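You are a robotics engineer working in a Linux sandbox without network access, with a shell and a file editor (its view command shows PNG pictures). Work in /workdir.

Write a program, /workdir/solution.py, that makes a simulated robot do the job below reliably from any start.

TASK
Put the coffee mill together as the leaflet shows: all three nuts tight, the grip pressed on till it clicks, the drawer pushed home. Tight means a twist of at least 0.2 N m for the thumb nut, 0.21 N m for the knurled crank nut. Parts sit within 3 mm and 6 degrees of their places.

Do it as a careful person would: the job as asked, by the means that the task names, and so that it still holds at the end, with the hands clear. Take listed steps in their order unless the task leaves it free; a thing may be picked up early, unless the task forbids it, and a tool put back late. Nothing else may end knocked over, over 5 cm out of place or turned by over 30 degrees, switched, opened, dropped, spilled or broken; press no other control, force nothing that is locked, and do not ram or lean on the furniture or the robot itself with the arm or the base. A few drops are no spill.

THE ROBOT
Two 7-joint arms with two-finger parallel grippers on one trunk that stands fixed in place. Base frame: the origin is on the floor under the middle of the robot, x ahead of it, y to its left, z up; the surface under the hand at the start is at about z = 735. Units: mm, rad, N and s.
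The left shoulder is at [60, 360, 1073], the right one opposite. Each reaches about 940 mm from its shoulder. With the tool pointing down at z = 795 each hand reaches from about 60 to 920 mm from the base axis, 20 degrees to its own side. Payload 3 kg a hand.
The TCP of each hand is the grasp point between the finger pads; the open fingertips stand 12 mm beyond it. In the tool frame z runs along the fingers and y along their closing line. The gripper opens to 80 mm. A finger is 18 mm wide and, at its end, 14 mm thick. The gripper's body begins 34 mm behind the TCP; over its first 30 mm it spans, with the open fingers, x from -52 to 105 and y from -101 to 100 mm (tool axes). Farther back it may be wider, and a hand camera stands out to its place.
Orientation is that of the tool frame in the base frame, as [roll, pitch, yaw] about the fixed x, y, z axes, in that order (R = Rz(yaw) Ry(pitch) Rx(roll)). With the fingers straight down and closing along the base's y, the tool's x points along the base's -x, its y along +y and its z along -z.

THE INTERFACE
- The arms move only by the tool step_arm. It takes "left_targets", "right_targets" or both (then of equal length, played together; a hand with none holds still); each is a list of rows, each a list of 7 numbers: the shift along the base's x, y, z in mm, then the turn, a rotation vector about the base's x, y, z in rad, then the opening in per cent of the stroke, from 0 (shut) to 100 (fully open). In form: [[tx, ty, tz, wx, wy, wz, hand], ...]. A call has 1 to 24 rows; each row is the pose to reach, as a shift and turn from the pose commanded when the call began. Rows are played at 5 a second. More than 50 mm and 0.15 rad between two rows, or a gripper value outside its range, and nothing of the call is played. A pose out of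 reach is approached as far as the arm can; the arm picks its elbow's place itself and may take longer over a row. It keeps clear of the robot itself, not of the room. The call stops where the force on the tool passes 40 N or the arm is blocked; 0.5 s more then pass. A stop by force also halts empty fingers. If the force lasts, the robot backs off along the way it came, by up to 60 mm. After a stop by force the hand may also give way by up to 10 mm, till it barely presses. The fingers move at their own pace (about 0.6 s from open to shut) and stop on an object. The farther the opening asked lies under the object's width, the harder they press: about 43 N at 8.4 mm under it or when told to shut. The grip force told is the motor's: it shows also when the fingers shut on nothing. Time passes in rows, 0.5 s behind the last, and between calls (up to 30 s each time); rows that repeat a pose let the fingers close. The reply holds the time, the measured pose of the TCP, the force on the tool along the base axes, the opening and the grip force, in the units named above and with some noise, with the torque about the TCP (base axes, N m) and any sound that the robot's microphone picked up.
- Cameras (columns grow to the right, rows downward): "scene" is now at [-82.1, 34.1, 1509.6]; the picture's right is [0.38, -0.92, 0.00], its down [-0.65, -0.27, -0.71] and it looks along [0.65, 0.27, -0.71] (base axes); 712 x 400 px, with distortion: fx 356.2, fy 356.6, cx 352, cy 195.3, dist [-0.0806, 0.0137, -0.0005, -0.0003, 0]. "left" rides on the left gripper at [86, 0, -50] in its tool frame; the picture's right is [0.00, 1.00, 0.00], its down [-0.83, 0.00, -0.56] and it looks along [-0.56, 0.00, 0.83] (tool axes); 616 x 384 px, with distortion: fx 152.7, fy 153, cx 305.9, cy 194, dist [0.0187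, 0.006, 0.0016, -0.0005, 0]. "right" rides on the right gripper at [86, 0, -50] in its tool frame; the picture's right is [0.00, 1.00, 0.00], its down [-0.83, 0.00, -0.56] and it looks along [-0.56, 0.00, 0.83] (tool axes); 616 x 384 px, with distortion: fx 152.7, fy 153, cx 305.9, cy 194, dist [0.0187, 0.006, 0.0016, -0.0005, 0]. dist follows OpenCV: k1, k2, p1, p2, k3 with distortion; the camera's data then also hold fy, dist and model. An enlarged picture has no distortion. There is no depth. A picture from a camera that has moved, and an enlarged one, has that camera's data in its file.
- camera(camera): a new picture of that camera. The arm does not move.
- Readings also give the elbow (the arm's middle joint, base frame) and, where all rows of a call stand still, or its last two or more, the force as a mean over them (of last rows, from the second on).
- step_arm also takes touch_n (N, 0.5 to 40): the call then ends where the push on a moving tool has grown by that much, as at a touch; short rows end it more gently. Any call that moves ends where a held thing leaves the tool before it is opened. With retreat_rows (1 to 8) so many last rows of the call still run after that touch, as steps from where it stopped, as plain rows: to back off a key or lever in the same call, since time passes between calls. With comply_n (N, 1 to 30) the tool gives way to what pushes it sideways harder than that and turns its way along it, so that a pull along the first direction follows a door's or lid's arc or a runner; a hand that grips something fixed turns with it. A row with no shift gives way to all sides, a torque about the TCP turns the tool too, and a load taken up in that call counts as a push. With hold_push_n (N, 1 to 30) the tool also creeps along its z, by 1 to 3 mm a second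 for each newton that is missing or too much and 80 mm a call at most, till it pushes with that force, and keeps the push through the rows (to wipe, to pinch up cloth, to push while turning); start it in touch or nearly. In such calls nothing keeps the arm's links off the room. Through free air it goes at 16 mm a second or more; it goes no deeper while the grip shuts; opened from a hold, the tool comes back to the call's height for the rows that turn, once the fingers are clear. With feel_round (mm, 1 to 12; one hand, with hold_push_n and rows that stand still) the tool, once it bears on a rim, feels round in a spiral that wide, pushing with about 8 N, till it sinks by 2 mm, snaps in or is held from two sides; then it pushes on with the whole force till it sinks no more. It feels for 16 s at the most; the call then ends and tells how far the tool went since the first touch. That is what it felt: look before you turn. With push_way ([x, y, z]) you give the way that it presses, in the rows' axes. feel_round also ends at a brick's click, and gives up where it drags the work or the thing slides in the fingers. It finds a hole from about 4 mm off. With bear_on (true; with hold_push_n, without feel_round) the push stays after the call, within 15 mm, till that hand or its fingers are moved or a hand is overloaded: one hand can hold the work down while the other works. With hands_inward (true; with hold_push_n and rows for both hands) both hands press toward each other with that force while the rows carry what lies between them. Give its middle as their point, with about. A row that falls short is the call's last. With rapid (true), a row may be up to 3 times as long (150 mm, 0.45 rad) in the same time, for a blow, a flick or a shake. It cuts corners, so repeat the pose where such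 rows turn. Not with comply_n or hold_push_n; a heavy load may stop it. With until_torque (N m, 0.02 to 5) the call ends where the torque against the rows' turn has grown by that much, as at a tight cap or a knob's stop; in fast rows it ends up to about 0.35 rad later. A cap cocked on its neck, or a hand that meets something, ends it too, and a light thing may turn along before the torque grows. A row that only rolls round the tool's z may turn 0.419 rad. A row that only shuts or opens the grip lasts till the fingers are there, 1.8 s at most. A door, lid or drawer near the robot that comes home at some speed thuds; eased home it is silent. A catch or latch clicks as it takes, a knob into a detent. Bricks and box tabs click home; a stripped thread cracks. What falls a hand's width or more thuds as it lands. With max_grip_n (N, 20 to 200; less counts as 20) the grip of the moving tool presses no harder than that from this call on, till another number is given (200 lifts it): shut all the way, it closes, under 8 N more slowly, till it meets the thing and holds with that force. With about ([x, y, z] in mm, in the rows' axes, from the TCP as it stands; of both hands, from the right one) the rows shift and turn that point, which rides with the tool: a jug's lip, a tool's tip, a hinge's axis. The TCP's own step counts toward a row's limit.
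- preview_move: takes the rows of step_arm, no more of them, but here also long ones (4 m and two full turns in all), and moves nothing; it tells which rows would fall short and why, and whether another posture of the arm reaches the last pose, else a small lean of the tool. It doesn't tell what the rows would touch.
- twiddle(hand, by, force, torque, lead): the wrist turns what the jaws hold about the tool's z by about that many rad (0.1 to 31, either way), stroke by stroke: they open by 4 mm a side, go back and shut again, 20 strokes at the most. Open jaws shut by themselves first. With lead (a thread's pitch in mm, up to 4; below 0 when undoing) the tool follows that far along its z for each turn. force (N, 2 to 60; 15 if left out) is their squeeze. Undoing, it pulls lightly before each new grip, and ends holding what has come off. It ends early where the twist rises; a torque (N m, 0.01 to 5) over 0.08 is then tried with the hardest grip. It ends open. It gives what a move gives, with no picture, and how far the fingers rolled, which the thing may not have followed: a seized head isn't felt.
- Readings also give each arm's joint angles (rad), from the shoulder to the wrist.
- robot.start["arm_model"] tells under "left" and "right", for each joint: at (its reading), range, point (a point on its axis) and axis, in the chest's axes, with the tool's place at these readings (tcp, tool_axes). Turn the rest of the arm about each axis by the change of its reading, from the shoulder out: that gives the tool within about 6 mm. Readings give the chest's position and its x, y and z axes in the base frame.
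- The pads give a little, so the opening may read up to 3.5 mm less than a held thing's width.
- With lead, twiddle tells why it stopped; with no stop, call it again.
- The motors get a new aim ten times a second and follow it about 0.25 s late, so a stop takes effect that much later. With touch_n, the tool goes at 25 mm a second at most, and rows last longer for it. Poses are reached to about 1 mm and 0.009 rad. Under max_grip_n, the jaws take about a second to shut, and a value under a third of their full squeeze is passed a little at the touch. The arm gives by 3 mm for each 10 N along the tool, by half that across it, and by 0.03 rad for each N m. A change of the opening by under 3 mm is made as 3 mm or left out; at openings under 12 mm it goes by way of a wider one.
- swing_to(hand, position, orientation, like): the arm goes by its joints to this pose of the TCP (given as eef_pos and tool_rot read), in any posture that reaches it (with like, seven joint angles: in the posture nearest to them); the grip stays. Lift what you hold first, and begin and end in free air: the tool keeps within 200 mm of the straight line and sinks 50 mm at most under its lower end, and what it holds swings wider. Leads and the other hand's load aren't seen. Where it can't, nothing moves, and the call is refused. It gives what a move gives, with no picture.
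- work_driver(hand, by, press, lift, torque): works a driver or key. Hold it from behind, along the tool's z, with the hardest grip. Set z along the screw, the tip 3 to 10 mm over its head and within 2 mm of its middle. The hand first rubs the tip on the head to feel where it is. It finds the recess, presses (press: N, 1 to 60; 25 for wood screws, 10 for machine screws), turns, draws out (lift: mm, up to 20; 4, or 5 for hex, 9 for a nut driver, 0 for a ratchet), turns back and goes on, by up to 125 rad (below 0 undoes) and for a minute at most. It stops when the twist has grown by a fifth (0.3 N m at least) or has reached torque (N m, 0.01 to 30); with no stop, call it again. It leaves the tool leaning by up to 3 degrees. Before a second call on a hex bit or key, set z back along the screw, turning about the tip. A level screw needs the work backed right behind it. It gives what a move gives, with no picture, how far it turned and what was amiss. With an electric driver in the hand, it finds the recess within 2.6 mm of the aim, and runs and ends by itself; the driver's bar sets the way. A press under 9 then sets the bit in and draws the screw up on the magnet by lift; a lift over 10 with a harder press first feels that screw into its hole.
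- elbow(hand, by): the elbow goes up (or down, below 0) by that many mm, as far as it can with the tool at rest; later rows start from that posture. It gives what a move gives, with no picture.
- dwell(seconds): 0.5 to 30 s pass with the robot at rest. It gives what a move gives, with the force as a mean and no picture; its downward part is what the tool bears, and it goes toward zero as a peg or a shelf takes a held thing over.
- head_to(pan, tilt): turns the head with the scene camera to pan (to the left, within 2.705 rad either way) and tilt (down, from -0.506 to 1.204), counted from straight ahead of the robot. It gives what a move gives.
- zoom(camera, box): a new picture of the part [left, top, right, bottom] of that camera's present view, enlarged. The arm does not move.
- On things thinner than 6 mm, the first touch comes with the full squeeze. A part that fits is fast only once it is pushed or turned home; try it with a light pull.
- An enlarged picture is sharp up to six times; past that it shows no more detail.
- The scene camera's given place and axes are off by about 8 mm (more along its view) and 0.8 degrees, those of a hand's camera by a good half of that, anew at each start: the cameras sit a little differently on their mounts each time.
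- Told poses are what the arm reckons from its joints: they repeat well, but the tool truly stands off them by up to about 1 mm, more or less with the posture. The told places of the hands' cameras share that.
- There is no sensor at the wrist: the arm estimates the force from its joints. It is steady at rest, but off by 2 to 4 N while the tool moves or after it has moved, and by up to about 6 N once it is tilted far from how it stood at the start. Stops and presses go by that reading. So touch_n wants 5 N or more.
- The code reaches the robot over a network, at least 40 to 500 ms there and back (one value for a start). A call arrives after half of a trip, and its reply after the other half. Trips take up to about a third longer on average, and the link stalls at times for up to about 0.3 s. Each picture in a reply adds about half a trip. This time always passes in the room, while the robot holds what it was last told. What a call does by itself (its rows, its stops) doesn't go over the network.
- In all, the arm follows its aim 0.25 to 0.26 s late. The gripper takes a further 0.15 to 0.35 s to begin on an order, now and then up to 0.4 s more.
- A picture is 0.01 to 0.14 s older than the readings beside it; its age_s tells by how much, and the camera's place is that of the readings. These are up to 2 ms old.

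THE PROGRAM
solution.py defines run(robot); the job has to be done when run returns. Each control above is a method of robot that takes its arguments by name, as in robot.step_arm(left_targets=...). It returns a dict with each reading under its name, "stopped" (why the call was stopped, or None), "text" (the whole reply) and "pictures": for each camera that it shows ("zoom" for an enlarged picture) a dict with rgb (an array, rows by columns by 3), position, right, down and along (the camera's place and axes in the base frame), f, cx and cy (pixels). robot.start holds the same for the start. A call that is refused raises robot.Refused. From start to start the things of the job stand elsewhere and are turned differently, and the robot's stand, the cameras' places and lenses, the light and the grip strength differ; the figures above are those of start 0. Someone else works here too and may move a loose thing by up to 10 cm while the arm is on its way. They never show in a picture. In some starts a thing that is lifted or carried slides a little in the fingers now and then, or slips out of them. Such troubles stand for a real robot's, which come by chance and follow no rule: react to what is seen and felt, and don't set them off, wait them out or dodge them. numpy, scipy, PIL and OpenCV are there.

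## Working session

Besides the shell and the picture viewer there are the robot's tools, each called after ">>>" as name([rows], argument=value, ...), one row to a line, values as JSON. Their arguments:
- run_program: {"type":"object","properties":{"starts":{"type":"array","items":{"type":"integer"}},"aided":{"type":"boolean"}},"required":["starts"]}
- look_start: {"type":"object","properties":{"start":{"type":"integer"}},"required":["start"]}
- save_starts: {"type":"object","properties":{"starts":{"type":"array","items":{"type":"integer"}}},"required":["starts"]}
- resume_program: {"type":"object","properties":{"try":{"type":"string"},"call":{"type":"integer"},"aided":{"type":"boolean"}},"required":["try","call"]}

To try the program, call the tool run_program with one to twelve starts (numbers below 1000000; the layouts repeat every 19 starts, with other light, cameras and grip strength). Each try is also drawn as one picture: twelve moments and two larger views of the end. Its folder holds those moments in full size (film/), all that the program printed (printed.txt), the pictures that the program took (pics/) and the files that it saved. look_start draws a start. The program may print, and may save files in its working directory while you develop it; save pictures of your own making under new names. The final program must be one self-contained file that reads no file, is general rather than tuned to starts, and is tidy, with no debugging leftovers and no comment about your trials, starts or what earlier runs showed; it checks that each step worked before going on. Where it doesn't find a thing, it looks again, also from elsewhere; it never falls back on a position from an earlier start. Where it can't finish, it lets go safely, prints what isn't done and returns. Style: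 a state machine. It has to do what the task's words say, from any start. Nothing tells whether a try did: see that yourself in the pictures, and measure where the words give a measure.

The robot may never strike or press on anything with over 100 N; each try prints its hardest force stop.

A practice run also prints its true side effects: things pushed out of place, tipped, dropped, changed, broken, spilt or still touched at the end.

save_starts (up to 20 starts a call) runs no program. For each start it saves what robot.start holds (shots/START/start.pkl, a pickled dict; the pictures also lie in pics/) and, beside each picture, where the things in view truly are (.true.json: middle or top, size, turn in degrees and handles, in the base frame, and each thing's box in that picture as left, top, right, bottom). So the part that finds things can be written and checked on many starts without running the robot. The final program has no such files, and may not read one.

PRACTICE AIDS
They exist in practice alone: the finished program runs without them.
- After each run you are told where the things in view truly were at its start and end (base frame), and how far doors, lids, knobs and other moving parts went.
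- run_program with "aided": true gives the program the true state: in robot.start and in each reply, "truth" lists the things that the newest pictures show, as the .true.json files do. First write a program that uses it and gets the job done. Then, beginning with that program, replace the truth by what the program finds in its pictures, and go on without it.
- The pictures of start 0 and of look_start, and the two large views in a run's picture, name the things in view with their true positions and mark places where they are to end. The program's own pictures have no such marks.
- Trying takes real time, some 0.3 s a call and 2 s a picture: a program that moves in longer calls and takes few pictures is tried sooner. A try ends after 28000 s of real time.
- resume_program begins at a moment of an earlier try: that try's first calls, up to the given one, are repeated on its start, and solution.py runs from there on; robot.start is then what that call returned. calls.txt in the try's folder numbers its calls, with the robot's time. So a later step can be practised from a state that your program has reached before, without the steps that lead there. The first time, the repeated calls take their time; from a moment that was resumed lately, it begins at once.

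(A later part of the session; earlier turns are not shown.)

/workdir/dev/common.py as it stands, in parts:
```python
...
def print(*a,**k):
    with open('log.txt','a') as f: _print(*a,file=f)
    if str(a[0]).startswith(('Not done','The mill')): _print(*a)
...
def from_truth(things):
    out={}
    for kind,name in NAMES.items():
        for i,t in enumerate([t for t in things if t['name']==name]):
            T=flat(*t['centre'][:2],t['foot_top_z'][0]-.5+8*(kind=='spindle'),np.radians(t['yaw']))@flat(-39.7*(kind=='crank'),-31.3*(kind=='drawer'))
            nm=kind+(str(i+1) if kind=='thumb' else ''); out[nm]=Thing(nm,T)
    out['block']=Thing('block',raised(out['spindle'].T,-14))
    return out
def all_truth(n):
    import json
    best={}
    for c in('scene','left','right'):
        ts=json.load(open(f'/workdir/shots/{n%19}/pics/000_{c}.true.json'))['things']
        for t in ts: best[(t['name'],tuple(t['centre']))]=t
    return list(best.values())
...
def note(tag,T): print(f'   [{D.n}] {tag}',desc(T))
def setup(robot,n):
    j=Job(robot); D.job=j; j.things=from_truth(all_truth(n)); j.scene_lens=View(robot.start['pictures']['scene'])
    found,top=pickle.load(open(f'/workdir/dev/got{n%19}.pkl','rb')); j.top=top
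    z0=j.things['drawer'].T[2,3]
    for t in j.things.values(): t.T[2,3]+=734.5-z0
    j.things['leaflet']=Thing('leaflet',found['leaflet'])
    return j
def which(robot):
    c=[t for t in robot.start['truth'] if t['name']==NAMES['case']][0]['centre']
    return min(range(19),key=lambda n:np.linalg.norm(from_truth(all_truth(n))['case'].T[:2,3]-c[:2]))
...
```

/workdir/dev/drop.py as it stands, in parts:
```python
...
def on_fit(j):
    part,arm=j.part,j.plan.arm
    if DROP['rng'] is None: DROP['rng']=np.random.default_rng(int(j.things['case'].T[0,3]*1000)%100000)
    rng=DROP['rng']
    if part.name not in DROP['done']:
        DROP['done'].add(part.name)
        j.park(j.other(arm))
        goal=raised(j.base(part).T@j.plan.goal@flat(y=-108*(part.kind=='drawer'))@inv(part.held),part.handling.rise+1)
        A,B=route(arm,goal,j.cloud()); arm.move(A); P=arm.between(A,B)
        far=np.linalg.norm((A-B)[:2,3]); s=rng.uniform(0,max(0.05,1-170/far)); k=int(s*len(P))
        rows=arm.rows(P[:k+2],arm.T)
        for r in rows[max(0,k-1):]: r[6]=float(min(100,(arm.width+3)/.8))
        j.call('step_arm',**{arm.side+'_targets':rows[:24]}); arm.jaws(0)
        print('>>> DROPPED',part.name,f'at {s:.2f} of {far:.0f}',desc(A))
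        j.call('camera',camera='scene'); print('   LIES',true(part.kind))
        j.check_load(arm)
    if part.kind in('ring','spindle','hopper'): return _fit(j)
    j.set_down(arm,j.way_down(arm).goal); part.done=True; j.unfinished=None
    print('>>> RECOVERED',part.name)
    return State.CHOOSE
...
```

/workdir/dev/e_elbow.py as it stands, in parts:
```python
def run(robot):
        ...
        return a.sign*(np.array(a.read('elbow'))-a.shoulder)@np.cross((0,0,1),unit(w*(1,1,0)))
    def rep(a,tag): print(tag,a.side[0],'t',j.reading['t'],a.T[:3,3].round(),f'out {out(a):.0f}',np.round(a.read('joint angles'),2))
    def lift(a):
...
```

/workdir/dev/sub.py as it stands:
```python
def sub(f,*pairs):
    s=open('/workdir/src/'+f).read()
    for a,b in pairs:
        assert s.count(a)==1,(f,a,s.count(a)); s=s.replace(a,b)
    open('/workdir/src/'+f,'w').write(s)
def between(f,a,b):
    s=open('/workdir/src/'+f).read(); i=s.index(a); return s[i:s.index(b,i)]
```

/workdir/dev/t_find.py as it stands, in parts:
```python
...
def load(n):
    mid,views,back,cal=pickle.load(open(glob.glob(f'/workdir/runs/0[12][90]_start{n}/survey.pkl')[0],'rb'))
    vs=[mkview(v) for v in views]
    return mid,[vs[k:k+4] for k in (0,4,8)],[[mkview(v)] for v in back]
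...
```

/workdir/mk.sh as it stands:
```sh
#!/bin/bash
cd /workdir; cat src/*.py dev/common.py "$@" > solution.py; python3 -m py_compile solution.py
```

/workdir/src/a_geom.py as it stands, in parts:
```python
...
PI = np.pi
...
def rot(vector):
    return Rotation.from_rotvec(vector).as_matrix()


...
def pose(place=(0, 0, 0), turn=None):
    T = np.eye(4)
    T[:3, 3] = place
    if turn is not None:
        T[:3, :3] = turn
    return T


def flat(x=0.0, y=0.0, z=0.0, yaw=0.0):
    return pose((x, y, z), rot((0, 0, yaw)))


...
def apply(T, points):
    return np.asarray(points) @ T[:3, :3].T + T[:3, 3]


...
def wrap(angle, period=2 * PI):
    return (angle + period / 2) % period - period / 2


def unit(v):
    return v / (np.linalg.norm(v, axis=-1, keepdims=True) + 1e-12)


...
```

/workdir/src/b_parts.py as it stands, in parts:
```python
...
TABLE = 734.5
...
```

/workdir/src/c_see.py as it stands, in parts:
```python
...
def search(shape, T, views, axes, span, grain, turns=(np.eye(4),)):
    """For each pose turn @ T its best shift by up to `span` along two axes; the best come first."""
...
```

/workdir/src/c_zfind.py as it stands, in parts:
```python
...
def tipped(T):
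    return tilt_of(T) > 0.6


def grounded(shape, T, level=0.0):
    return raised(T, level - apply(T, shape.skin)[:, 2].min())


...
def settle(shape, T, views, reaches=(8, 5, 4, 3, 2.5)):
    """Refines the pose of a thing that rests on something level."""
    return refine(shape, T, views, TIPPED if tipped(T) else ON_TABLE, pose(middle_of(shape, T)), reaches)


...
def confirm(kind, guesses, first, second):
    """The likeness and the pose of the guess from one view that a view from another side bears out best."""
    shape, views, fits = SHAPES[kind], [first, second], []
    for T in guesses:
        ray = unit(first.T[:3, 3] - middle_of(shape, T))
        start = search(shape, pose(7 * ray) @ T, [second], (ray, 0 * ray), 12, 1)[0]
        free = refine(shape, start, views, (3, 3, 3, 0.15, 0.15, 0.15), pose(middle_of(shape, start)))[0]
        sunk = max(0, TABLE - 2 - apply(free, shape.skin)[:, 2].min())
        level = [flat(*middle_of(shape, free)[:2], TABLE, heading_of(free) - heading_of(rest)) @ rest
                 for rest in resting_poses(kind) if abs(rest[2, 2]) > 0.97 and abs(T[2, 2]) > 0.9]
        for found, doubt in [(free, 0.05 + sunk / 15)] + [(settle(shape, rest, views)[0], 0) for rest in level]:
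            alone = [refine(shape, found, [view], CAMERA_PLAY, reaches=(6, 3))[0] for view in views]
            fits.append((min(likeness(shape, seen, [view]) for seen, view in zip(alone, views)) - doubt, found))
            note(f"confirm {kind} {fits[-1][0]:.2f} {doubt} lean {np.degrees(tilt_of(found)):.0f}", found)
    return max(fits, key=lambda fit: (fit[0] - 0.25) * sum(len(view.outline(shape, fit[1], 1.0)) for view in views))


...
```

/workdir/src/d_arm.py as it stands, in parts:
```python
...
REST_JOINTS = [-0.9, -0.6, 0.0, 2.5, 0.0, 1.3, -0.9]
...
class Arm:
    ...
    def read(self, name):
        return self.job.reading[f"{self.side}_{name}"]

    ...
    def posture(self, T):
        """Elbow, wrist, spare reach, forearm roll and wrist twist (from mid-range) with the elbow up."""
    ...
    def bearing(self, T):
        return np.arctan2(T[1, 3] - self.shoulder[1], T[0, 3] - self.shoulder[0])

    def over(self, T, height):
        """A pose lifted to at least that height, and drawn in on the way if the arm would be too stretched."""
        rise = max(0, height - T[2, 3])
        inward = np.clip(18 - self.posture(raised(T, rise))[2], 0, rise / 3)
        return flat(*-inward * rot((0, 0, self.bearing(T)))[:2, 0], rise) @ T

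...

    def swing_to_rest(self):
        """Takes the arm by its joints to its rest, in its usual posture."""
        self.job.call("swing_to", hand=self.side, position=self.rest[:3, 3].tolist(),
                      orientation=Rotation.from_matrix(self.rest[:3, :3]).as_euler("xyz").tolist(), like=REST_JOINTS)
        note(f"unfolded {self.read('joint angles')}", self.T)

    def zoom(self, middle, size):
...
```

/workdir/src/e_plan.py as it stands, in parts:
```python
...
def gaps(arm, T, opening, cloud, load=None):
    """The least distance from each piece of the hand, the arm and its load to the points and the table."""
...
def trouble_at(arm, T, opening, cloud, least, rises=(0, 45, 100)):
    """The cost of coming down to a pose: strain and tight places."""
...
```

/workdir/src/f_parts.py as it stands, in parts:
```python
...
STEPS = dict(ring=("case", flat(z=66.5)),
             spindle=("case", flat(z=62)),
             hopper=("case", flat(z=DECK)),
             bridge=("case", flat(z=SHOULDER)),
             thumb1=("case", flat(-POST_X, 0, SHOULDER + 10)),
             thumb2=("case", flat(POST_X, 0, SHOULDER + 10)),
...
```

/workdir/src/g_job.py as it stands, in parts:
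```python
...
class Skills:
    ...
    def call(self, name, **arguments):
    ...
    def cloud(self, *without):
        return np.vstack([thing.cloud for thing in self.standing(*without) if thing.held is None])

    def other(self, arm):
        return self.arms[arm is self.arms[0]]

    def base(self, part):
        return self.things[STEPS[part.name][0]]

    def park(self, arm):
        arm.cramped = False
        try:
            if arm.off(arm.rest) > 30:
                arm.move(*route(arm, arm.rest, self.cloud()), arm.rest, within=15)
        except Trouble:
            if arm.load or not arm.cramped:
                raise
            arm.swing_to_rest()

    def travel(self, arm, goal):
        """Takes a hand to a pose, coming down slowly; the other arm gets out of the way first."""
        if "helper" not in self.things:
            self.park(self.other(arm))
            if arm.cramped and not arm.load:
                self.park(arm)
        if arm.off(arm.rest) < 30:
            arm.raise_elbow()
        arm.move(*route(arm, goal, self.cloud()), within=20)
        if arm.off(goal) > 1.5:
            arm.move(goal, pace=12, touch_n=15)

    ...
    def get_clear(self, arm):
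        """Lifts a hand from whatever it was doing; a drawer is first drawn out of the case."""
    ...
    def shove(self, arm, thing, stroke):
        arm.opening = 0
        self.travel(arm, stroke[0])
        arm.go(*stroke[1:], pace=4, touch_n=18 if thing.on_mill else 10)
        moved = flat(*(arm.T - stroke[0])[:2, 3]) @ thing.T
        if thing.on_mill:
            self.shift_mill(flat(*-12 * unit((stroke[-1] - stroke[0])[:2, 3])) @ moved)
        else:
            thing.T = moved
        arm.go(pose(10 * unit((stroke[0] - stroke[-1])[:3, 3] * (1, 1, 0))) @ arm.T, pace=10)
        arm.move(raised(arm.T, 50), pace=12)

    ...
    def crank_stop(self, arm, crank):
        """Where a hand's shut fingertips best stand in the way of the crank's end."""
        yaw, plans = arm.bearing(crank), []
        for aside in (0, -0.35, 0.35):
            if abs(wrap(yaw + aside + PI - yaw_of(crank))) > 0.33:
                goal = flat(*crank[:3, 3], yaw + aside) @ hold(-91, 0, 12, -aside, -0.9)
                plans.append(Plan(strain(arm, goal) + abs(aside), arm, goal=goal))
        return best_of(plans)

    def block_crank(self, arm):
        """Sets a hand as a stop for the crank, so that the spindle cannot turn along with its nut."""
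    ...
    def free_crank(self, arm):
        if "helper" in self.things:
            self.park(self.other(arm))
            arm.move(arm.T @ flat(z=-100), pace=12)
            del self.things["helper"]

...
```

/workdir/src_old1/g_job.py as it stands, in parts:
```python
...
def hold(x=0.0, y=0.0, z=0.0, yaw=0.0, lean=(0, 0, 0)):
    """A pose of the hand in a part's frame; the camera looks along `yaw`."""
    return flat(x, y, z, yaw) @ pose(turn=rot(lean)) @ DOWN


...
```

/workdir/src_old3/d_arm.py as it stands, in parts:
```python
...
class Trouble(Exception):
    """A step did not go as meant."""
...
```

```bash
cd /workdir && cat > dev/t_helper.py <<'E'
exec(open('/workdir/dev/base.py').read())
import glob,re
for d in sys.argv[1:]:
    L=open(d+'/log.txt').read()
    m=re.search(r'\[(\d+)\] stroke 0',L)
    if not m: continue
    n=int(m[1])
    fs=sorted(glob.glob(d+'/f[0-9]*.pkl'),key=lambda p:int(re.search(r'/f(\d+)_',p)[1]))
    p=[f for f in fs if int(re.search(r'/f(\d+)_',f)[1])<n][-1]
    rd=pickle.load(open(p,'rb'))[-1]
    for s,sg in(('left',1),('right',-1)):
        if rd[s+'_grip_width']<5:
            q=np.array(rd[s+'_joint angles']); P=np.array(rd[s+'_eef_pos'])
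            T=pose(P,Rotation.from_euler('xyz',rd[s+'_tool_rot']).as_matrix())
            sh=np.array([60,sg*360,1073]); e=np.array(rd[s+'_elbow'])-sh; w=apply(T,(0,0,-207))-sh
            side=np.cross((0,0,1),unit(w*(1,1,0)))
            print(d[5:],int(d.split('start')[1])%19,s[0],P.round(),f'far {np.linalg.norm((P-sh)[:2]):.0f}','bear',f'{sg*np.degrees(np.arctan2(w[1],w[0])):4.0f} out {sg*e@side:4.0f} aside {np.degrees(wrap(np.arctan2(T[1,2],T[0,2])-np.arctan2(w[1],w[0]))):3.0f}',q.round(2))
E
python3 dev/t_helper.py runs/03[45]_start* runs/04[0-4]_start* 2>&1 | grep -v Error
```

```text
034_start22 3 r [684. 295. 903.] far 905 bear  -47 out    8 aside  -2 [ 0.79  1.2   0.01  0.96 -0.22  0.08  0.22]
035_start20 1 r [718. 225. 904.] far 880 bear  -42 out   -4 aside   0 [ 0.74  1.08 -0.01  1.19  0.08 -0.03 -0.07]
035_start21 2 r [566. 243. 903.] far 787 bear  -50 out   -1 aside   0 [ 0.89  0.8  -0.04  1.73 -0.11 -0.3   0.12]
035_start23 4 r [611. 316. 902.] far 872 bear  -51 out    4 aside  -0 [ 0.88  1.05  0.    1.25 -0.09 -0.07  0.08]
035_start24 5 r [626. 319. 903.] far 883 bear  -50 out   -4 aside   0 [ 0.89  1.09 -0.01  1.17  0.06 -0.02 -0.06]
035_start25 6 r [561. 344. 904.] far 864 bear  -55 out    8 aside   0 [ 0.92  1.02  0.01  1.31 -0.17 -0.08  0.14]
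041_start27 8 r [440. 359. 903.] far 813 bear  -62 out   80 aside   0 [ 0.73  0.94  0.34  1.35 -1.74  0.05  1.44]
041_start28 9 r [534. 316. 903.] far 825 bear  -55 out   74 aside  -0 [ 0.64  0.97  0.29  1.3  -1.62  0.03  1.34]
041_start29 10 r [637. 274. 903.] far 857 bear  -48 out   26 aside  -1 [ 0.75  1.01  0.01  1.29 -0.71 -0.08  0.65]
041_start34 15 r [610. 324. 904.] far 878 bear  -51 out   11 aside   0 [ 0.85  1.07  0.03  1.21 -0.22 -0.04  0.18]
041_start35 16 r [600. 379. 902.] far 916 bear  -54 out   27 aside  -0 [ 0.8   1.3   0.26  0.79 -0.56  0.18  0.32]
041_start36 17 l [595. -63. 903.] far 682 bear  -38 out   23 aside  -0 [ 0.5   0.61  0.22  2.16  0.17 -0.52 -0.24]
041_start37 18 r [683. 138. 903.] far 798 bear  -39 out   -1 aside   0 [ 0.7   0.83 -0.08  1.67 -0.25 -0.27  0.26]
041_start45 7 r [567. 296. 904.] far 829 bear  -52 out   39 aside  -0 [ 0.78  0.94  0.01  1.34 -1.23 -0.09  1.14]
044_start33 14 r [561. 334. 903.] far 855 bear  -54 out -114 aside   0 [-1.66 -1.19  2.4   1.18  1.7   0.27 -1.04]
044_start38 0 r [499. 388. 902.] far 867 bear  -59 out -105 aside   0 [-1.6  -1.22  2.4   1.12  1.62  0.28 -0.96]
044_start39 1 r [719. 226. 901.] far 882 bear  -42 out  104 aside  -0 [ 0.2   1.34  0.89  1.02 -1.66  0.35  0.84]
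044_start40 2 r [566. 242. 903.] far 786 bear  -50 out  -17 aside  -0 [-2.12 -0.83  2.84  1.68 -0.61 -0.32  0.72]
044_start41 3 r [701. 271. 903.] far 900 bear  -45 out   67 aside  -0 [ 0.43  1.3   0.61  0.89 -1.24  0.25  0.67]
044_start42 4 r [610. 316. 903.] far 871 bear  -51 out -101 aside  -0 [-1.77 -1.23  2.43  1.09  1.57  0.26 -0.92]
044_start43 5 r [626. 317. 902.] far 882 bear  -50 out  -94 aside   0 [-1.8  -1.28  2.38  1.02  1.54  0.3  -0.84]
044_start44 6 r [562. 345. 903.] far 865 bear  -55 out -107 aside   0 [-1.68 -1.22  2.41  1.13  1.64  0.26 -0.98]
044_start46 8 r [439. 359. 903.] far 813 bear  -62 out    8 aside  -0 [-2.01 -0.92  2.88  1.37 -1.3  -0.22  1.39]
044_start47 9 r [529. 319. 903.] far 825 bear  -55 out -122 aside  -0 [-1.6  -1.08  2.45  1.33  1.84  0.23 -1.26]
```

```bash
cd /workdir && cp -r src src_old7
python3 - <<'E'
exec(open('dev/sub.py').read())
sub('d_arm.py',('''    def swing_to_rest(self):
        """Takes the arm by its joints to its rest, in its usual posture."""
        self.job.call("swing_to", hand=self.side, position=self.rest[:3, 3].tolist(),
                      orientation=Rotation.from_matrix(self.rest[:3, :3]).as_euler("xyz").tolist(), like=REST_JOINTS)
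        note(f"unfolded {self.read('joint angles')}", self.T)
''','''    def swing(self, goal, like):
        """Takes the arm by its joints through free air to a pose, in the posture nearest to these joint angles."""
        stop = self.job.call("swing_to", hand=self.side, position=goal[:3, 3].tolist(), like=like,
                             orientation=Rotation.from_matrix(goal[:3, :3]).as_euler("xyz").tolist())["stopped"]
        note(f"swung {self.read('joint angles')}", self.T)
        if stop:
            raise Trouble(f"the {self.side} arm did not arrive ({stop})")

    def stretch_to(self, goal):
        """Swings to a pose with elbow and wrist in one upright plane, in which the wrist can pass through straight."""
        like = [float(-self.sign * self.bearing(goal)), 0.6, 0.0, 1.5, 0.0, 0.2, 0.0]
        try:
            self.swing(goal, like)
        except Trouble:
            self.swing(self.rest, REST_JOINTS)
            self.swing(goal, like)
'''))
sub('g_job.py',('arm.swing_to_rest()','arm.swing(arm.rest, REST_JOINTS)'),
('''                goal = flat(*crank[:3, 3], yaw + aside) @ hold(-91, 0, 12, -aside, -0.9)
''','''                place = flat(*crank[:3, 3], yaw + aside) @ flat(-91, 0, 12)
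                goal = hold(*place[:3, 3], arm.bearing(place), -0.9)
'''),
('''        arm.opening = 0
        self.travel(arm, goal @ flat(z=-80))
''','''        self.park(self.other(arm))
        arm.stretch_to(arm.over(goal @ flat(z=-80), TABLE + 340))
        arm.opening = 0
        self.travel(arm, goal @ flat(z=-80))
'''))
E
cat > dev/e_help.py <<'E'
def run(robot):
    n=which(robot); j=setup(robot,n); rng=np.random.default_rng(n)
    def out(a):
        w=apply(a.T,(0,0,-207))-a.shoulder
        return a.sign*(np.array(a.read('elbow'))-a.shoulder)@np.cross((0,0,1),unit(w*(1,1,0)))
    def rep(a,tag): print('   ',tag,a.side[0],'t',j.reading['t'],a.T[:3,3].round(),f'out {out(a):.0f}',np.round(a.read('joint angles'),2))
    for a in j.arms: j.park(a)
    for k in rng.permutation(19)[:10]:
        C=from_truth(all_truth(k))['case'].T; C[2,3]=TABLE
        a=max(j.arms,key=lambda a:np.linalg.norm(a.shoulder-C[:3,3]))
        far=np.linalg.norm((a.shoulder-C[:3,3])[:2])
        if far>1000: C=flat(*(1000-far)*rot((0,0,a.bearing(C)))[:2,0])@C
        crank=C@STEPS['spindle'][1]@STEPS['crank'][1]
        if k%2: crank=flat(*crank[:3,3],a.bearing(crank)+PI)
        goal=j.crank_stop(a,crank).goal
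        if goal is None: print('no goal',k); continue
        if min(gaps(a,goal@flat(z=-s),0,j.cloud()).min() for s in (0,40,80))<12: print('skip',k); continue
        try:
            for _ in range(rng.integers(0,2)):
                for _ in range(300):
                    T=hold(rng.uniform(420,850),a.sign*rng.uniform(-200,300),TABLE+330,rng.uniform(0,7),rng.choice([0,0.35]))
                    if trouble_at(a,T,80,j.cloud(),10,(0,30))<3: break
                j.travel(a,T); j.park(a)
            print('LAYOUT',k,f'{far:.0f}'); rep(a,'rest')
            real=j.things['crank'].T; j.things['crank'].T=crank; j.missing=[j.things['crank']]
            j.block_crank(a); rep(a,'goal')
            j.free_crank(a); rep(a,'out')
            j.park(a)
        except Trouble as e:
            print('TROUBLE',e); rep(a,'FAIL'); j.things.pop('helper',None); j.get_clear(a); j.park(a)
E
./mk.sh dev/e_help.py
```

```text
(no output)
```

>>> run_program(starts=[17,12,1], aided=true)

```text
start 17: the program ran to its end; ended at 274 s after 102 calls; force stops 0; side effects: none; picture: runs/045_start17/film.png
truly, at the start (base frame, mm): coffee mill case middle [666.0, -118.0, 808.0], turned -16.0 degrees; ring burr middle [514.0, -172.0, 748.0], turned -110.0 degrees; burr spindle middle [715.0, -340.0, 804.0], turned -55.0 degrees; brass mill hopper middle [570.0, -474.0, 757.0], turned -72.0 degrees; bearing bridge middle [538.0, 18.0, 740.0], turned -179.0 degrees; mill crank middle [742.0, -488.0, 748.0], turned -94.0 degrees; wooden mill drawer middle [820.0, -593.0, 754.0], turned 174.0 degrees; thumb nut middle [611.0, -782.0, 742.0], turned -98.0 degrees; thumb nut middle [613.0, -385.0, 742.0], turned -44.0 degrees; knurled crank nut middle [491.0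, -612.0, 745.0], turned 81.0 degrees; crank grip middle [565.0, -648.0, 752.0], turned -158.0 degrees
truly, at the end (base frame, mm): coffee mill case middle [666.0, -118.0, 808.0], turned -16.0 degrees; ring burr middle [514.0, -172.0, 748.0], turned -110.0 degrees; burr spindle middle [715.0, -340.0, 804.0], turned -55.0 degrees; brass mill hopper middle [570.0, -474.0, 757.0], turned -72.0 degrees; bearing bridge middle [538.0, 18.0, 740.0], turned -179.0 degrees; mill crank middle [742.0, -488.0, 748.0], turned -94.0 degrees; wooden mill drawer middle [820.0, -593.0, 754.0], turned 174.0 degrees; thumb nut middle [611.0, -782.0, 742.0], turned -98.0 degrees; thumb nut middle [613.0, -385.0, 742.0], turned -44.0 degrees; knurled crank nut middle [491.0, -612.0, 745.0], turned 81.0 degrees; crank grip middle [565.0, -648.0, 752.0], turned -158.0 degrees
truly, parts that move: sit-stand table top slides from 0 (shut) to 400 (open) mm: -0 at the start, -0 to -0 on the way, -0 at the end

start 12: the program ran to its end; ended at 278 s after 104 calls; force stops 0; side effects: none; picture: runs/045_start12/film.png
truly, at the start (base frame, mm): coffee mill case middle [642.0, 372.0, 808.0], turned -39.0 degrees; ring burr middle [466.0, 427.0, 748.0], turned 26.0 degrees; burr spindle middle [565.0, 532.0, 804.0], turned -90.0 degrees; brass mill hopper middle [683.0, 698.0, 757.0], turned 73.0 degrees; bearing bridge middle [493.0, 704.0, 740.0], turned 134.0 degrees; mill crank middle [503.0, 116.0, 748.0], turned 149.0 degrees; wooden mill drawer middle [721.0, 132.0, 754.0], turned 106.0 degrees; thumb nut middle [500.0, 9.0, 742.0], turned 15.0 degrees; thumb nut middle [483.0, -81.0, 742.0], turned 148.0 degrees; knurled crank nut middle [565.0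, 207.0, 745.0], turned -123.0 degrees; crank grip middle [593.0, 86.0, 752.0], turned -61.0 degrees; spindle block middle [565.0, 532.0, 742.0], turned -90.0 degrees; table up button middle [395.0, -60.0, 692.0], slid to -0.0 (shut 0.0, open 2.0); table down button middle [395.0, -103.0, 692.0], slid to -0.0 (shut 0.0, open 2.0)
truly, at the end (base frame, mm): coffee mill case middle [642.0, 372.0, 808.0], turned -39.0 degrees; ring burr middle [466.0, 427.0, 748.0], turned 26.0 degrees; burr spindle middle [565.0, 532.0, 804.0], turned -90.0 degrees; brass mill hopper middle [683.0, 698.0, 757.0], turned 73.0 degrees; bearing bridge middle [493.0, 704.0, 740.0], turned 134.0 degrees; mill crank middle [503.0, 116.0, 748.0], turned 149.0 degrees; wooden mill drawer middle [721.0, 132.0, 754.0], turned 106.0 degrees; thumb nut middle [500.0, 9.0, 742.0], turned 15.0 degrees; thumb nut middle [483.0, -81.0, 742.0], turned 148.0 degrees; knurled crank nut middle [565.0, 207.0, 745.0], turned -123.0 degrees; crank grip middle [593.0, 86.0, 752.0], turned -61.0 degrees
truly, parts that move: table up button slides from 0 (shut) to 2 (open) mm: -0 at the start, -0 to -0 on the way, -0 at the end; table down button slides from 0 (shut) to 2 (open) mm: -0 at the start, -0 to -0 on the way, -0 at the end; sit-stand table top slides from 0 (shut) to 400 (open) mm: -0 at the start, -0 to -0 on the way, -0 at the end

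start 1: the program ran to its end; ended at 242 s after 87 calls; force stops 0; side effects: none; picture: runs/045_start1/film.png
truly, at the start (base frame, mm): coffee mill case middle [788.0, 288.0, 808.0], turned -103.0 degrees; ring burr middle [669.0, 590.0, 748.0], turned -47.0 degrees; burr spindle middle [551.0, 479.0, 804.0], turned -87.0 degrees; brass mill hopper middle [588.0, 759.0, 757.0], turned -167.0 degrees; bearing bridge middle [473.0, 698.0, 740.0], turned 64.0 degrees; mill crank middle [544.0, 190.0, 748.0], turned 0.0 degrees; wooden mill drawer middle [561.0, 332.0, 754.0], turned -71.0 degrees; thumb nut middle [460.0, 69.0, 742.0], turned -16.0 degrees; thumb nut middle [469.0, -88.0, 742.0], turned 136.0 degrees; knurled crank nut middle [652.0, 36.0, 745.0], turned 165.0 degrees; crank grip middle [594.0, -65.0, 752.0], turned -109.0 degrees; table up button middle [395.0, -60.0, 692.0], slid to -0.0 (shut 0.0, open 2.0); table down button middle [395.0, -103.0, 692.0], slid to -0.0 (shut 0.0, open 2.0)
truly, at the end (base frame, mm): coffee mill case middle [788.0, 288.0, 808.0], turned -103.0 degrees; ring burr middle [669.0, 590.0, 748.0], turned -47.0 degrees; burr spindle middle [551.0, 479.0, 804.0], turned -87.0 degrees; brass mill hopper middle [588.0, 759.0, 757.0], turned -167.0 degrees; bearing bridge middle [473.0, 698.0, 740.0], turned 64.0 degrees; mill crank middle [544.0, 190.0, 748.0], turned 0.0 degrees; wooden mill drawer middle [561.0, 332.0, 754.0], turned -71.0 degrees; thumb nut middle [460.0, 69.0, 742.0], turned -16.0 degrees; thumb nut middle [469.0, -88.0, 742.0], turned 136.0 degrees; knurled crank nut middle [652.0, 36.0, 745.0], turned 165.0 degrees; crank grip middle [594.0, -65.0, 752.0], turned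 -109.0 degrees
truly, parts that move: table up button slides from 0 (shut) to 2 (open) mm: -0 at the start, -0 to -0 on the way, -0 at the end; table down button slides from 0 (shut) to 2 (open) mm: -0 at the start, -0 to -0 on the way, -0 at the end; sit-stand table top slides from 0 (shut) to 400 (open) mm: -0 at the start, -0 to -0 on the way, -0 at the end
```

```bash
cd /workdir && for s in 17 12 1; do cut -c1-170 runs/045_start$s/log.txt | grep -v "^    out"; done
```

```text
   ! 3 elbow ['right hand out of reach, approached as far as the arm can: row 1']
LAYOUT 5 974
    rest r t 21.2 [ 269. -651. 1150.] out 2 [-0.94 -0.63 -0.01  2.46 -0.    1.32 -0.94]
   [8] swung [0.885, 0.606, 0.019, 1.573, -0.08, 0.066, 0.065] [ 568.3  292.1 1074.2] yaw 51.56 tilt [ -0.57 128.6 ]
    goal r t 31.6 [606. 342. 904.] out 4 [ 0.9   1.12  0.01  1.12 -0.08  0.01  0.07]
   ! 16 elbow ['right hand out of reach, approached as far as the arm can: row 1']
LAYOUT 6 956
    rest r t 54.2 [ 270. -651. 1150.] out 45 [-0.72 -0.65 -0.19  2.47 -0.12  1.32 -0.84]
   [21] swung [0.913, 0.531, 0.03, 1.695, -0.141, 0.017, 0.122] [ 524.7  294.1 1074.2] yaw 54.22 tilt [ -0.16 128.49]
    goal r t 63.6 [562. 345. 902.] out 4 [ 0.94  1.02 -0.01  1.3  -0.13 -0.09  0.12]
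   ! 28 elbow ['right hand out of reach, approached as far as the arm can: row 1']
LAYOUT 4 966
    rest r t 89.2 [ 270. -650. 1150.] out 58 [-0.65 -0.66 -0.24  2.47 -0.15  1.32 -0.8 ]
   [33] swung [0.894, 0.56, -0.005, 1.649, 0.024, 0.033, -0.019] [ 573.2  269.4 1074.6] yaw 50.87 tilt [  0.16 128.43]
    goal r t 97.6 [613. 317. 903.] out -1 [ 0.89  1.06  0.    1.24  0.02 -0.06 -0.02]
LAYOUT 3 991
    rest r t 107.6 [ 270. -650. 1151.] out 248 [ 0.21 -1.05 -0.79  2.41 -0.67  1.6  -0.28]
   [40] swung [0.77, 0.661, -0.033, 1.48, 0.059, 0.101, -0.044] [ 683.   208.8 1074.1] yaw 41.94 tilt [ -0.67 128.43]
    goal r t 118.0 [728. 251. 903.] out -4 [ 0.76  1.2  -0.02  0.96  0.05  0.08 -0.03]
LAYOUT 17 772
    rest l t 127.9 [ 270.  650. 1150.] out 266 [ 0.29 -1.13 -0.82  2.41 -0.73  1.66 -0.22]
   [48] swung [0.171, 0.099, 0.684, 2.34, 0.714, -0.23, -0.661] [ 531.7  -48.5 1074. ] yaw -40.70 tilt [  0.06 128.49]
    goal l t 136.3 [580. -90. 904.] out 62 [ 0.3   0.69  0.57  2.1   0.48 -0.56 -0.66]
LAYOUT 14 948
    rest r t 145.5 [ 271. -648. 1150.] out 220 [ 0.1  -0.95 -0.75  2.42 -0.58  1.53 -0.37]
   [55] swung [0.862, 0.51, 0.065, 1.73, -0.25, 0.0, 0.211] [ 525.6  284.  1074.8] yaw 53.97 tilt [  0.16 128.32]
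    goal r t 154.5 [562. 335. 902.] out 8 [ 0.92  1.   -0.01  1.35 -0.22 -0.12  0.22]
   ! 62 elbow ['right hand out of reach, approached as far as the arm can: row 1']
LAYOUT 16 1044
    rest r t 178.7 [ 270. -650. 1150.] out 41 [-0.73 -0.65 -0.17  2.47 -0.11  1.32 -0.84]
   [67] swung [0.949, 0.668, -0.01, 1.464, -0.005, 0.113, 0.007] [ 558.1  324.  1074.4] yaw 53.27 tilt [ -0.89 128.72]
    goal r t 187.1 [595. 374. 903.] out 1 [ 0.94  1.22 -0.    0.93 -0.01  0.09  0.  ]
   ! 74 elbow ['right hand out of reach, approached as far as the arm can: row 1']
LAYOUT 9 915
    rest r t 210.5 [ 270. -650. 1150.] out 15 [-0.86 -0.64 -0.06  2.47 -0.04  1.31 -0.9 ]
   [79] swung [1.103, 0.436, -0.079, 1.845, 0.302, -0.035, -0.25] [ 478.   283.6 1073.9] yaw 56.69 tilt [ -0.06 128.66]
    goal r t 219.1 [513. 335. 903.] out -6 [ 1.    0.92  0.04  1.5   0.27 -0.18 -0.27]
LAYOUT 12 935
    rest r t 228.3 [ 270. -650. 1150.] out 295 [ 0.47 -1.3  -0.85  2.38 -0.84  1.81 -0.1 ]
   [86] swung [0.85, 0.473, 0.03, 1.789, -0.18, -0.017, 0.157] [ 546.7  251.7 1074.6] yaw 51.00 tilt [ -0.37 128.6 ]
    goal r t 236.5 [585. 300. 904.] out 4 [ 0.89  0.95 -0.02  1.44 -0.16 -0.15  0.16]
   ! 93 elbow ['right hand out of reach, approached as far as the arm can: row 1']
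LAYOUT 8 904
    rest r t 256.3 [ 270. -651. 1150.] out 57 [-0.65 -0.66 -0.24  2.46 -0.15  1.32 -0.8 ]
   [96] swung [1.171, 0.389, -0.052, 1.918, 0.3, -0.068, -0.26] [ 411.5  303.1 1075. ] yaw 62.01 tilt [ -0.16 128.49]
    goal r t 264.5 [440. 358. 902.] out 2 [ 1.05  0.87  0.09  1.6   0.25 -0.24 -0.27]
   ! 3 elbow ['right hand out of reach, approached as far as the arm can: row 1']
LAYOUT 4 966
    rest r t 22.8 [ 270. -650. 1150.] out 42 [-0.72 -0.65 -0.18  2.47 -0.11  1.32 -0.83]
   [8] swung [0.902, 0.56, -0.014, 1.648, 0.054, 0.035, -0.047] [ 574.   269.  1074.6] yaw 50.84 tilt [ -0.16 128.49]
    goal r t 31.9 [613. 318. 903.] out -1 [ 0.89  1.06  0.01  1.23  0.04 -0.06 -0.04]
   ! 15 elbow ['right hand out of reach, approached as far as the arm can: row 1']
   ! 16 elbow ['right hand out of reach, approached as far as the arm can: row 1']
LAYOUT 12 935
    rest r t 56.9 [ 270. -650. 1150.] out 50 [-0.68 -0.66 -0.21  2.47 -0.13  1.32 -0.82]
   [20] swung [0.833, 0.475, 0.047, 1.787, -0.201, -0.017, 0.173] [ 546.7  251.8 1074.1] yaw 51.63 tilt [  0.37 128.6 ]
    goal r t 65.8 [586. 302. 902.] out 6 [ 0.88  0.96 -0.01  1.43 -0.19 -0.14  0.18]
   ! 27 elbow ['right hand out of reach, approached as far as the arm can: row 1']
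LAYOUT 3 991
    rest r t 86.0 [ 270. -650. 1150.] out 71 [-0.57 -0.67 -0.3   2.46 -0.19  1.34 -0.76]
   [31] swung [0.766, 0.661, -0.024, 1.477, 0.066, 0.103, -0.049] [ 682.9  210.  1074.6] yaw 42.74 tilt [  0.37 128.49]
    goal r t 94.3 [728. 252. 902.] out -3 [ 0.76  1.21 -0.02  0.96  0.06  0.07 -0.04]
LAYOUT 14 948
    rest r t 103.7 [ 270. -650. 1150.] out 221 [ 0.1  -0.96 -0.75  2.43 -0.59  1.53 -0.36]
   [38] swung [0.89, 0.51, 0.04, 1.728, -0.187, 0.005, 0.164] [ 525.4  284.7 1074.9] yaw 53.85 tilt [  0.16 128.49]
    goal r t 112.0 [563. 335. 902.] out 5 [ 0.94  1.   -0.02  1.35 -0.16 -0.11  0.17]
   ! 45 elbow ['right hand out of reach, approached as far as the arm can: row 1']
LAYOUT 5 974
    rest r t 132.6 [ 269. -650. 1150.] out 44 [-0.72 -0.66 -0.18  2.47 -0.12  1.31 -0.84]
   [48] swung [0.86, 0.606, 0.045, 1.571, -0.124, 0.066, 0.098] [ 568.1  292.5 1074.7] yaw 52.08 tilt [  0.16 128.49]
    goal r t 140.8 [607. 342. 904.] out 8 [ 0.87  1.12  0.04  1.12 -0.13  0.    0.08]
   ! 55 elbow ['right hand out of reach, approached as far as the arm can: row 1']
   ! 56 elbow ['right hand out of reach, approached as far as the arm can: row 1']
LAYOUT 9 915
    rest r t 161.7 [ 270. -650. 1150.] out 51 [-0.68 -0.65 -0.22  2.47 -0.14  1.32 -0.82]
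   [59] swung [0.817, 0.438, 0.066, 1.845, -0.34, -0.044, 0.29] [ 525.1  250.5 1074.2] yaw 52.61 tilt [ -0.16 128.32]
    goal r t 170.3 [563. 301. 903.] out 5 [ 0.92  0.92 -0.06  1.5  -0.3  -0.19  0.31]
   ! 66 elbow ['right hand out of reach, approached as far as the arm can: row 1']
   ! 67 elbow ['right hand out of reach, approached as far as the arm can: row 1']
LAYOUT 13 1022
    rest r t 190.1 [ 270. -650. 1150.] out 50 [-0.68 -0.66 -0.21  2.47 -0.13  1.32 -0.82]
   [70] swung [0.963, 0.689, -0.003, 1.433, 0.002, 0.115, 0.0] [ 549.   337.8 1073.8] yaw 54.79 tilt [ -0.16 128.32]
    goal r t 199.8 [586. 389. 903.] out -0 [ 0.96  1.27  0.    0.84 -0.    0.14  0.  ]
   ! 78 elbow ['right hand out of reach, approached as far as the arm can: row 1']
LAYOUT 2 878
    rest r t 220.5 [ 270. -649. 1150.] out 26 [-0.8  -0.64 -0.11  2.47 -0.07  1.32 -0.88]
   [81] swung [0.77, 0.326, 0.03, 2.005, -0.52, -0.103, 0.468] [ 526.2  194.2 1074.4] yaw 50.02 tilt [  0.37 128.38]
    goal r t 229.3 [567. 242. 902.] out -8 [ 0.95  0.82 -0.18  1.7  -0.43 -0.31  0.48]
LAYOUT 18 891
    rest r t 238.5 [ 270. -650. 1150.] out 129 [-0.3  -0.75 -0.51  2.45 -0.35  1.38 -0.62]
   [89] swung [-0.927, -0.637, -0.012, 2.468, -0.01, 1.314, -0.93] [ 270.1 -650.1 1149.9] yaw -35.66 tilt [  54.54 -171.22]
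   [90] swung [0.777, 0.358, -0.044, 1.963, 0.454, -0.091, -0.4] [ 636.1   99.2 1075.1] yaw 38.67 tilt [  0.16 128.2 ]
    goal r t 249.8 [685. 139. 902.] out 6 [ 0.61  0.85  0.15  1.65  0.37 -0.28 -0.43]
LAYOUT 7 923
    rest r t 258.7 [ 270. -650. 1150.] out 264 [ 0.28 -1.11 -0.82  2.41 -0.72  1.65 -0.23]
   [98] swung [0.796, 0.456, 0.054, 1.815, -0.239, -0.028, 0.208] [ 558.2  234.  1074.8] yaw 50.14 tilt [  0.37 128.49]
    goal r t 268.2 [598. 282. 903.] out 5 [ 0.87  0.94 -0.04  1.47 -0.21 -0.16  0.22]
   ! 3 elbow ['right hand out of reach, approached as far as the arm can: row 1']
LAYOUT 1 975
    rest r t 20.1 [ 269. -650. 1149.] out 40 [-0.73 -0.65 -0.17  2.47 -0.11  1.32 -0.84]
   [7] swung [0.731, 0.606, -0.035, 1.569, 0.105, 0.07, -0.08] [ 696.4  168.2 1074.8] yaw 40.18 tilt [  0.68 128.6 ]
    goal r t 29.7 [745. 208. 903.] out -5 [ 0.72  1.12 -0.02  1.12  0.09  0.   -0.07]
LAYOUT 10 948
    rest r t 39.8 [ 270. -649. 1151.] out 216 [ 0.08 -0.94 -0.74  2.43 -0.57  1.52 -0.39]
   [14] swung [0.855, 0.508, -0.017, 1.731, 0.063, 0.007, -0.054] [ 595.3  227.5 1074.6] yaw 47.63 tilt [ -0.16 128.72]
    goal r t 49.0 [636. 274. 904.] out -1 [ 0.83  0.99  0.01  1.36  0.06 -0.12 -0.06]
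   ! 21 elbow ['right hand out of reach, approached as far as the arm can: row 1']
LAYOUT 18 891
    rest r t 72.0 [ 270. -650. 1150.] out 46 [-0.71 -0.65 -0.19  2.47 -0.12  1.31 -0.83]
   [25] swung [0.787, 0.358, -0.059, 1.962, 0.431, -0.082, -0.375] [ 636.9   99.4 1074.8] yaw 38.61 tilt [  0.16 128.49]
    goal r t 82.3 [685. 139. 903.] out 1 [ 0.64  0.84  0.11  1.65  0.37 -0.26 -0.4 ]
LAYOUT 16 1044
    rest r t 92.0 [ 269. -650. 1150.] out 267 [ 0.3  -1.13 -0.83  2.4  -0.72  1.66 -0.22]
   [33] swung [0.953, 0.67, -0.01, 1.464, 0.038, 0.105, -0.031] [ 558.6  324.  1075.1] yaw 54.08 tilt [  0.16 128.32]
    goal r t 102.5 [595. 375. 903.] out -1 [ 0.95  1.23 -0.01  0.92  0.03  0.09 -0.02]
LAYOUT 7 923
    rest r t 112.3 [ 270. -650. 1151.] out 260 [ 0.26 -1.1  -0.81  2.41 -0.7   1.64 -0.25]
   [40] swung [0.86, 0.457, 0.059, 1.812, -0.284, -0.023, 0.241] [ 512.4  269.7 1074.3] yaw 53.74 tilt [ -0.58 128.72]
    goal r t 121.3 [549. 320. 902.] out 4 [ 0.95  0.94 -0.05  1.47 -0.24 -0.17  0.25]
LAYOUT 11 891
    rest r t 130.6 [ 269. -650. 1150.] out 224 [ 0.11 -0.96 -0.75  2.42 -0.6   1.54 -0.36]
   [47] swung [1.073, 0.372, -0.045, 1.943, 0.349, -0.077, -0.304] [ 471.3  259.8 1074.9] yaw 56.73 tilt [  0.37 128.49]
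    goal r t 138.8 [506. 312. 903.] out -0 [ 0.96  0.86  0.09  1.63  0.3  -0.25 -0.32]
   ! 54 elbow ['right hand out of reach, approached as far as the arm can: row 1']
   ! 55 elbow ['right hand out of reach, approached as far as the arm can: row 1']
LAYOUT 12 935
    rest r t 167.7 [ 271. -650. 1149.] out 41 [-0.72 -0.65 -0.17  2.47 -0.12  1.31 -0.83]
   [60] swung [0.831, 0.473, 0.049, 1.789, -0.222, -0.017, 0.19] [ 545.8  252.5 1074.6] yaw 51.50 tilt [  0.16 128.49]
    goal r t 176.0 [586. 301. 904.] out 6 [ 0.88  0.96 -0.02  1.43 -0.21 -0.14  0.19]
LAYOUT 17 772
    rest l t 185.2 [ 270.  650. 1150.] out 47 [-0.7  -0.66 -0.2   2.47 -0.12  1.32 -0.83]
   [67] swung [0.141, 0.101, 0.721, 2.335, 0.75, -0.232, -0.695] [ 532.   -48.7 1074.9] yaw -41.02 tilt [ -0.37 128.38]
    goal l t 193.9 [579. -89. 903.] out 63 [ 0.3   0.69  0.57  2.1   0.47 -0.56 -0.67]
LAYOUT 15 969
    rest r t 203.6 [ 270. -650. 1150.] out 207 [ 0.04 -0.92 -0.72  2.43 -0.55  1.5  -0.4 ]
   [74] swung [0.867, 0.59, 0.056, 1.595, -0.136, 0.058, 0.106] [ 553.5  297.5 1075. ] yaw 53.58 tilt [  0.57 128.49]
    goal r t 213.4 [589. 348. 903.] out 7 [ 0.91  1.1   0.01  1.16 -0.13 -0.02  0.11]
LAYOUT 2 878
    rest r t 222.9 [ 270. -650. 1150.] out 227 [ 0.12 -0.97 -0.76  2.42 -0.6   1.55 -0.35]
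   [81] swung [0.771, 0.325, 0.033, 2.011, -0.475, -0.105, 0.421] [ 525.9  194.4 1074.2] yaw 49.95 tilt [ -0.04 128.32]
    goal r t 231.7 [568. 242. 902.] out -8 [ 0.95  0.82 -0.18  1.71 -0.38 -0.3   0.44]
```

```bash
cd /workdir
python3 - <<'E'
exec(open('dev/sub.py').read())
sub('c_zfind.py',('''        for found, doubt in [(free, 0.05 + sunk / 15)] + [(settle(shape, rest, views)[0], 0) for rest in level]:
''','''        lying = [(settle(shape, grounded(shape, free, TABLE), views)[0], 0.05)] if sunk and tipped(free) else []
        for found, doubt in [(free, 0.05 + sunk / 15)] + lying + [(settle(shape, rest, views)[0], 0) for rest in level]:
'''))
E
python3 dev/t_ident.py crank runs/044_start30; grep -n "def refine" -A48 src/c_see.py
```

```text
044_start30/f339_crank.pkl old 0.55/170 new 0.55/170 z741 true 171 z742 off 1 23s
044_start30/f355_crank.pkl old 0.38/88 new 0.38/88 z744 true 90 z745 off 1 22s
044_start30/f389_crank.pkl old 0.42/91 new 0.42/91 z745 true 90 z745 off 0 23s
044_start30/f406_crank.pkl old 0.35/171 new 0.40/94 z744 true 90 z745 off 2 23s
044_start30/f422_crank.pkl old 0.32/171 new 0.34/169 z741 true 90 z745 off 14 22s
044_start30/f499_crank.pkl old 0.14/84 new 0.23/95 z745 true 90 z745 off 408 22s
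044_start30/f504_crank.pkl old 0.36/94 new 0.38/170 z741 true 90 z745 off 423 20s
147:def refine(shape, T, views, spread, pivot=None, reaches=(8, 5, 4, 3, 2.5)):
148-    def outline(view, place):
149-        return view.outline(shape, place, max(0.5, 4.5 / view.scale(place[:3, 3])))
150-    return snap(outline, T, views, spread, reaches, pivot)
151-
152-
153-def search(shape, T, views, axes, span, grain, turns=(np.eye(4),)):
154-    """For each pose turn @ T its best shift by up to `span` along two axes; the best come first."""
155-    steps = np.arange(-span, span + grain / 2, grain)
156-    shifts = np.stack(np.meshgrid(steps, steps), -1).reshape(-1, 2) @ np.asarray(axes, float)
157-    found = []
158-    for turn in turns:
159-        place, total, count = turn @ T, np.zeros(len(shifts)), 0
160-        for view in views:
161-            E = carry(place, view.outline(shape, place, 2.5 * grain))
162-            if len(E):
163-                total += agreement(view, E, shifts, grain * view.scale(place[:3, 3]))
164-                count += len(E)
165-        found.append((total.max() / (count + 5), pose(shifts[total.argmax()]) @ place))
166-    return [place for _, place in sorted(found, key=lambda pair: -pair[0])]
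167-
168-
169-def best_fit(shape, starts, views, spread, pivot=None):
170-    return max((refine(shape, T, views, spread, pivot) for T in starts), key=lambda fit: fit[1])
171-
172-
173-def about(T, vector):
174-    """A turn by a rotation vector given in frame T, about its origin."""
175-    return T @ pose(turn=rot(vector)) @ inv(T)
```

>>> save_starts(starts=[30])

```text
shots/30: start.pkl, pics/000_scene.true.json, pics/000_right.true.json, pics/000_left.true.json
```

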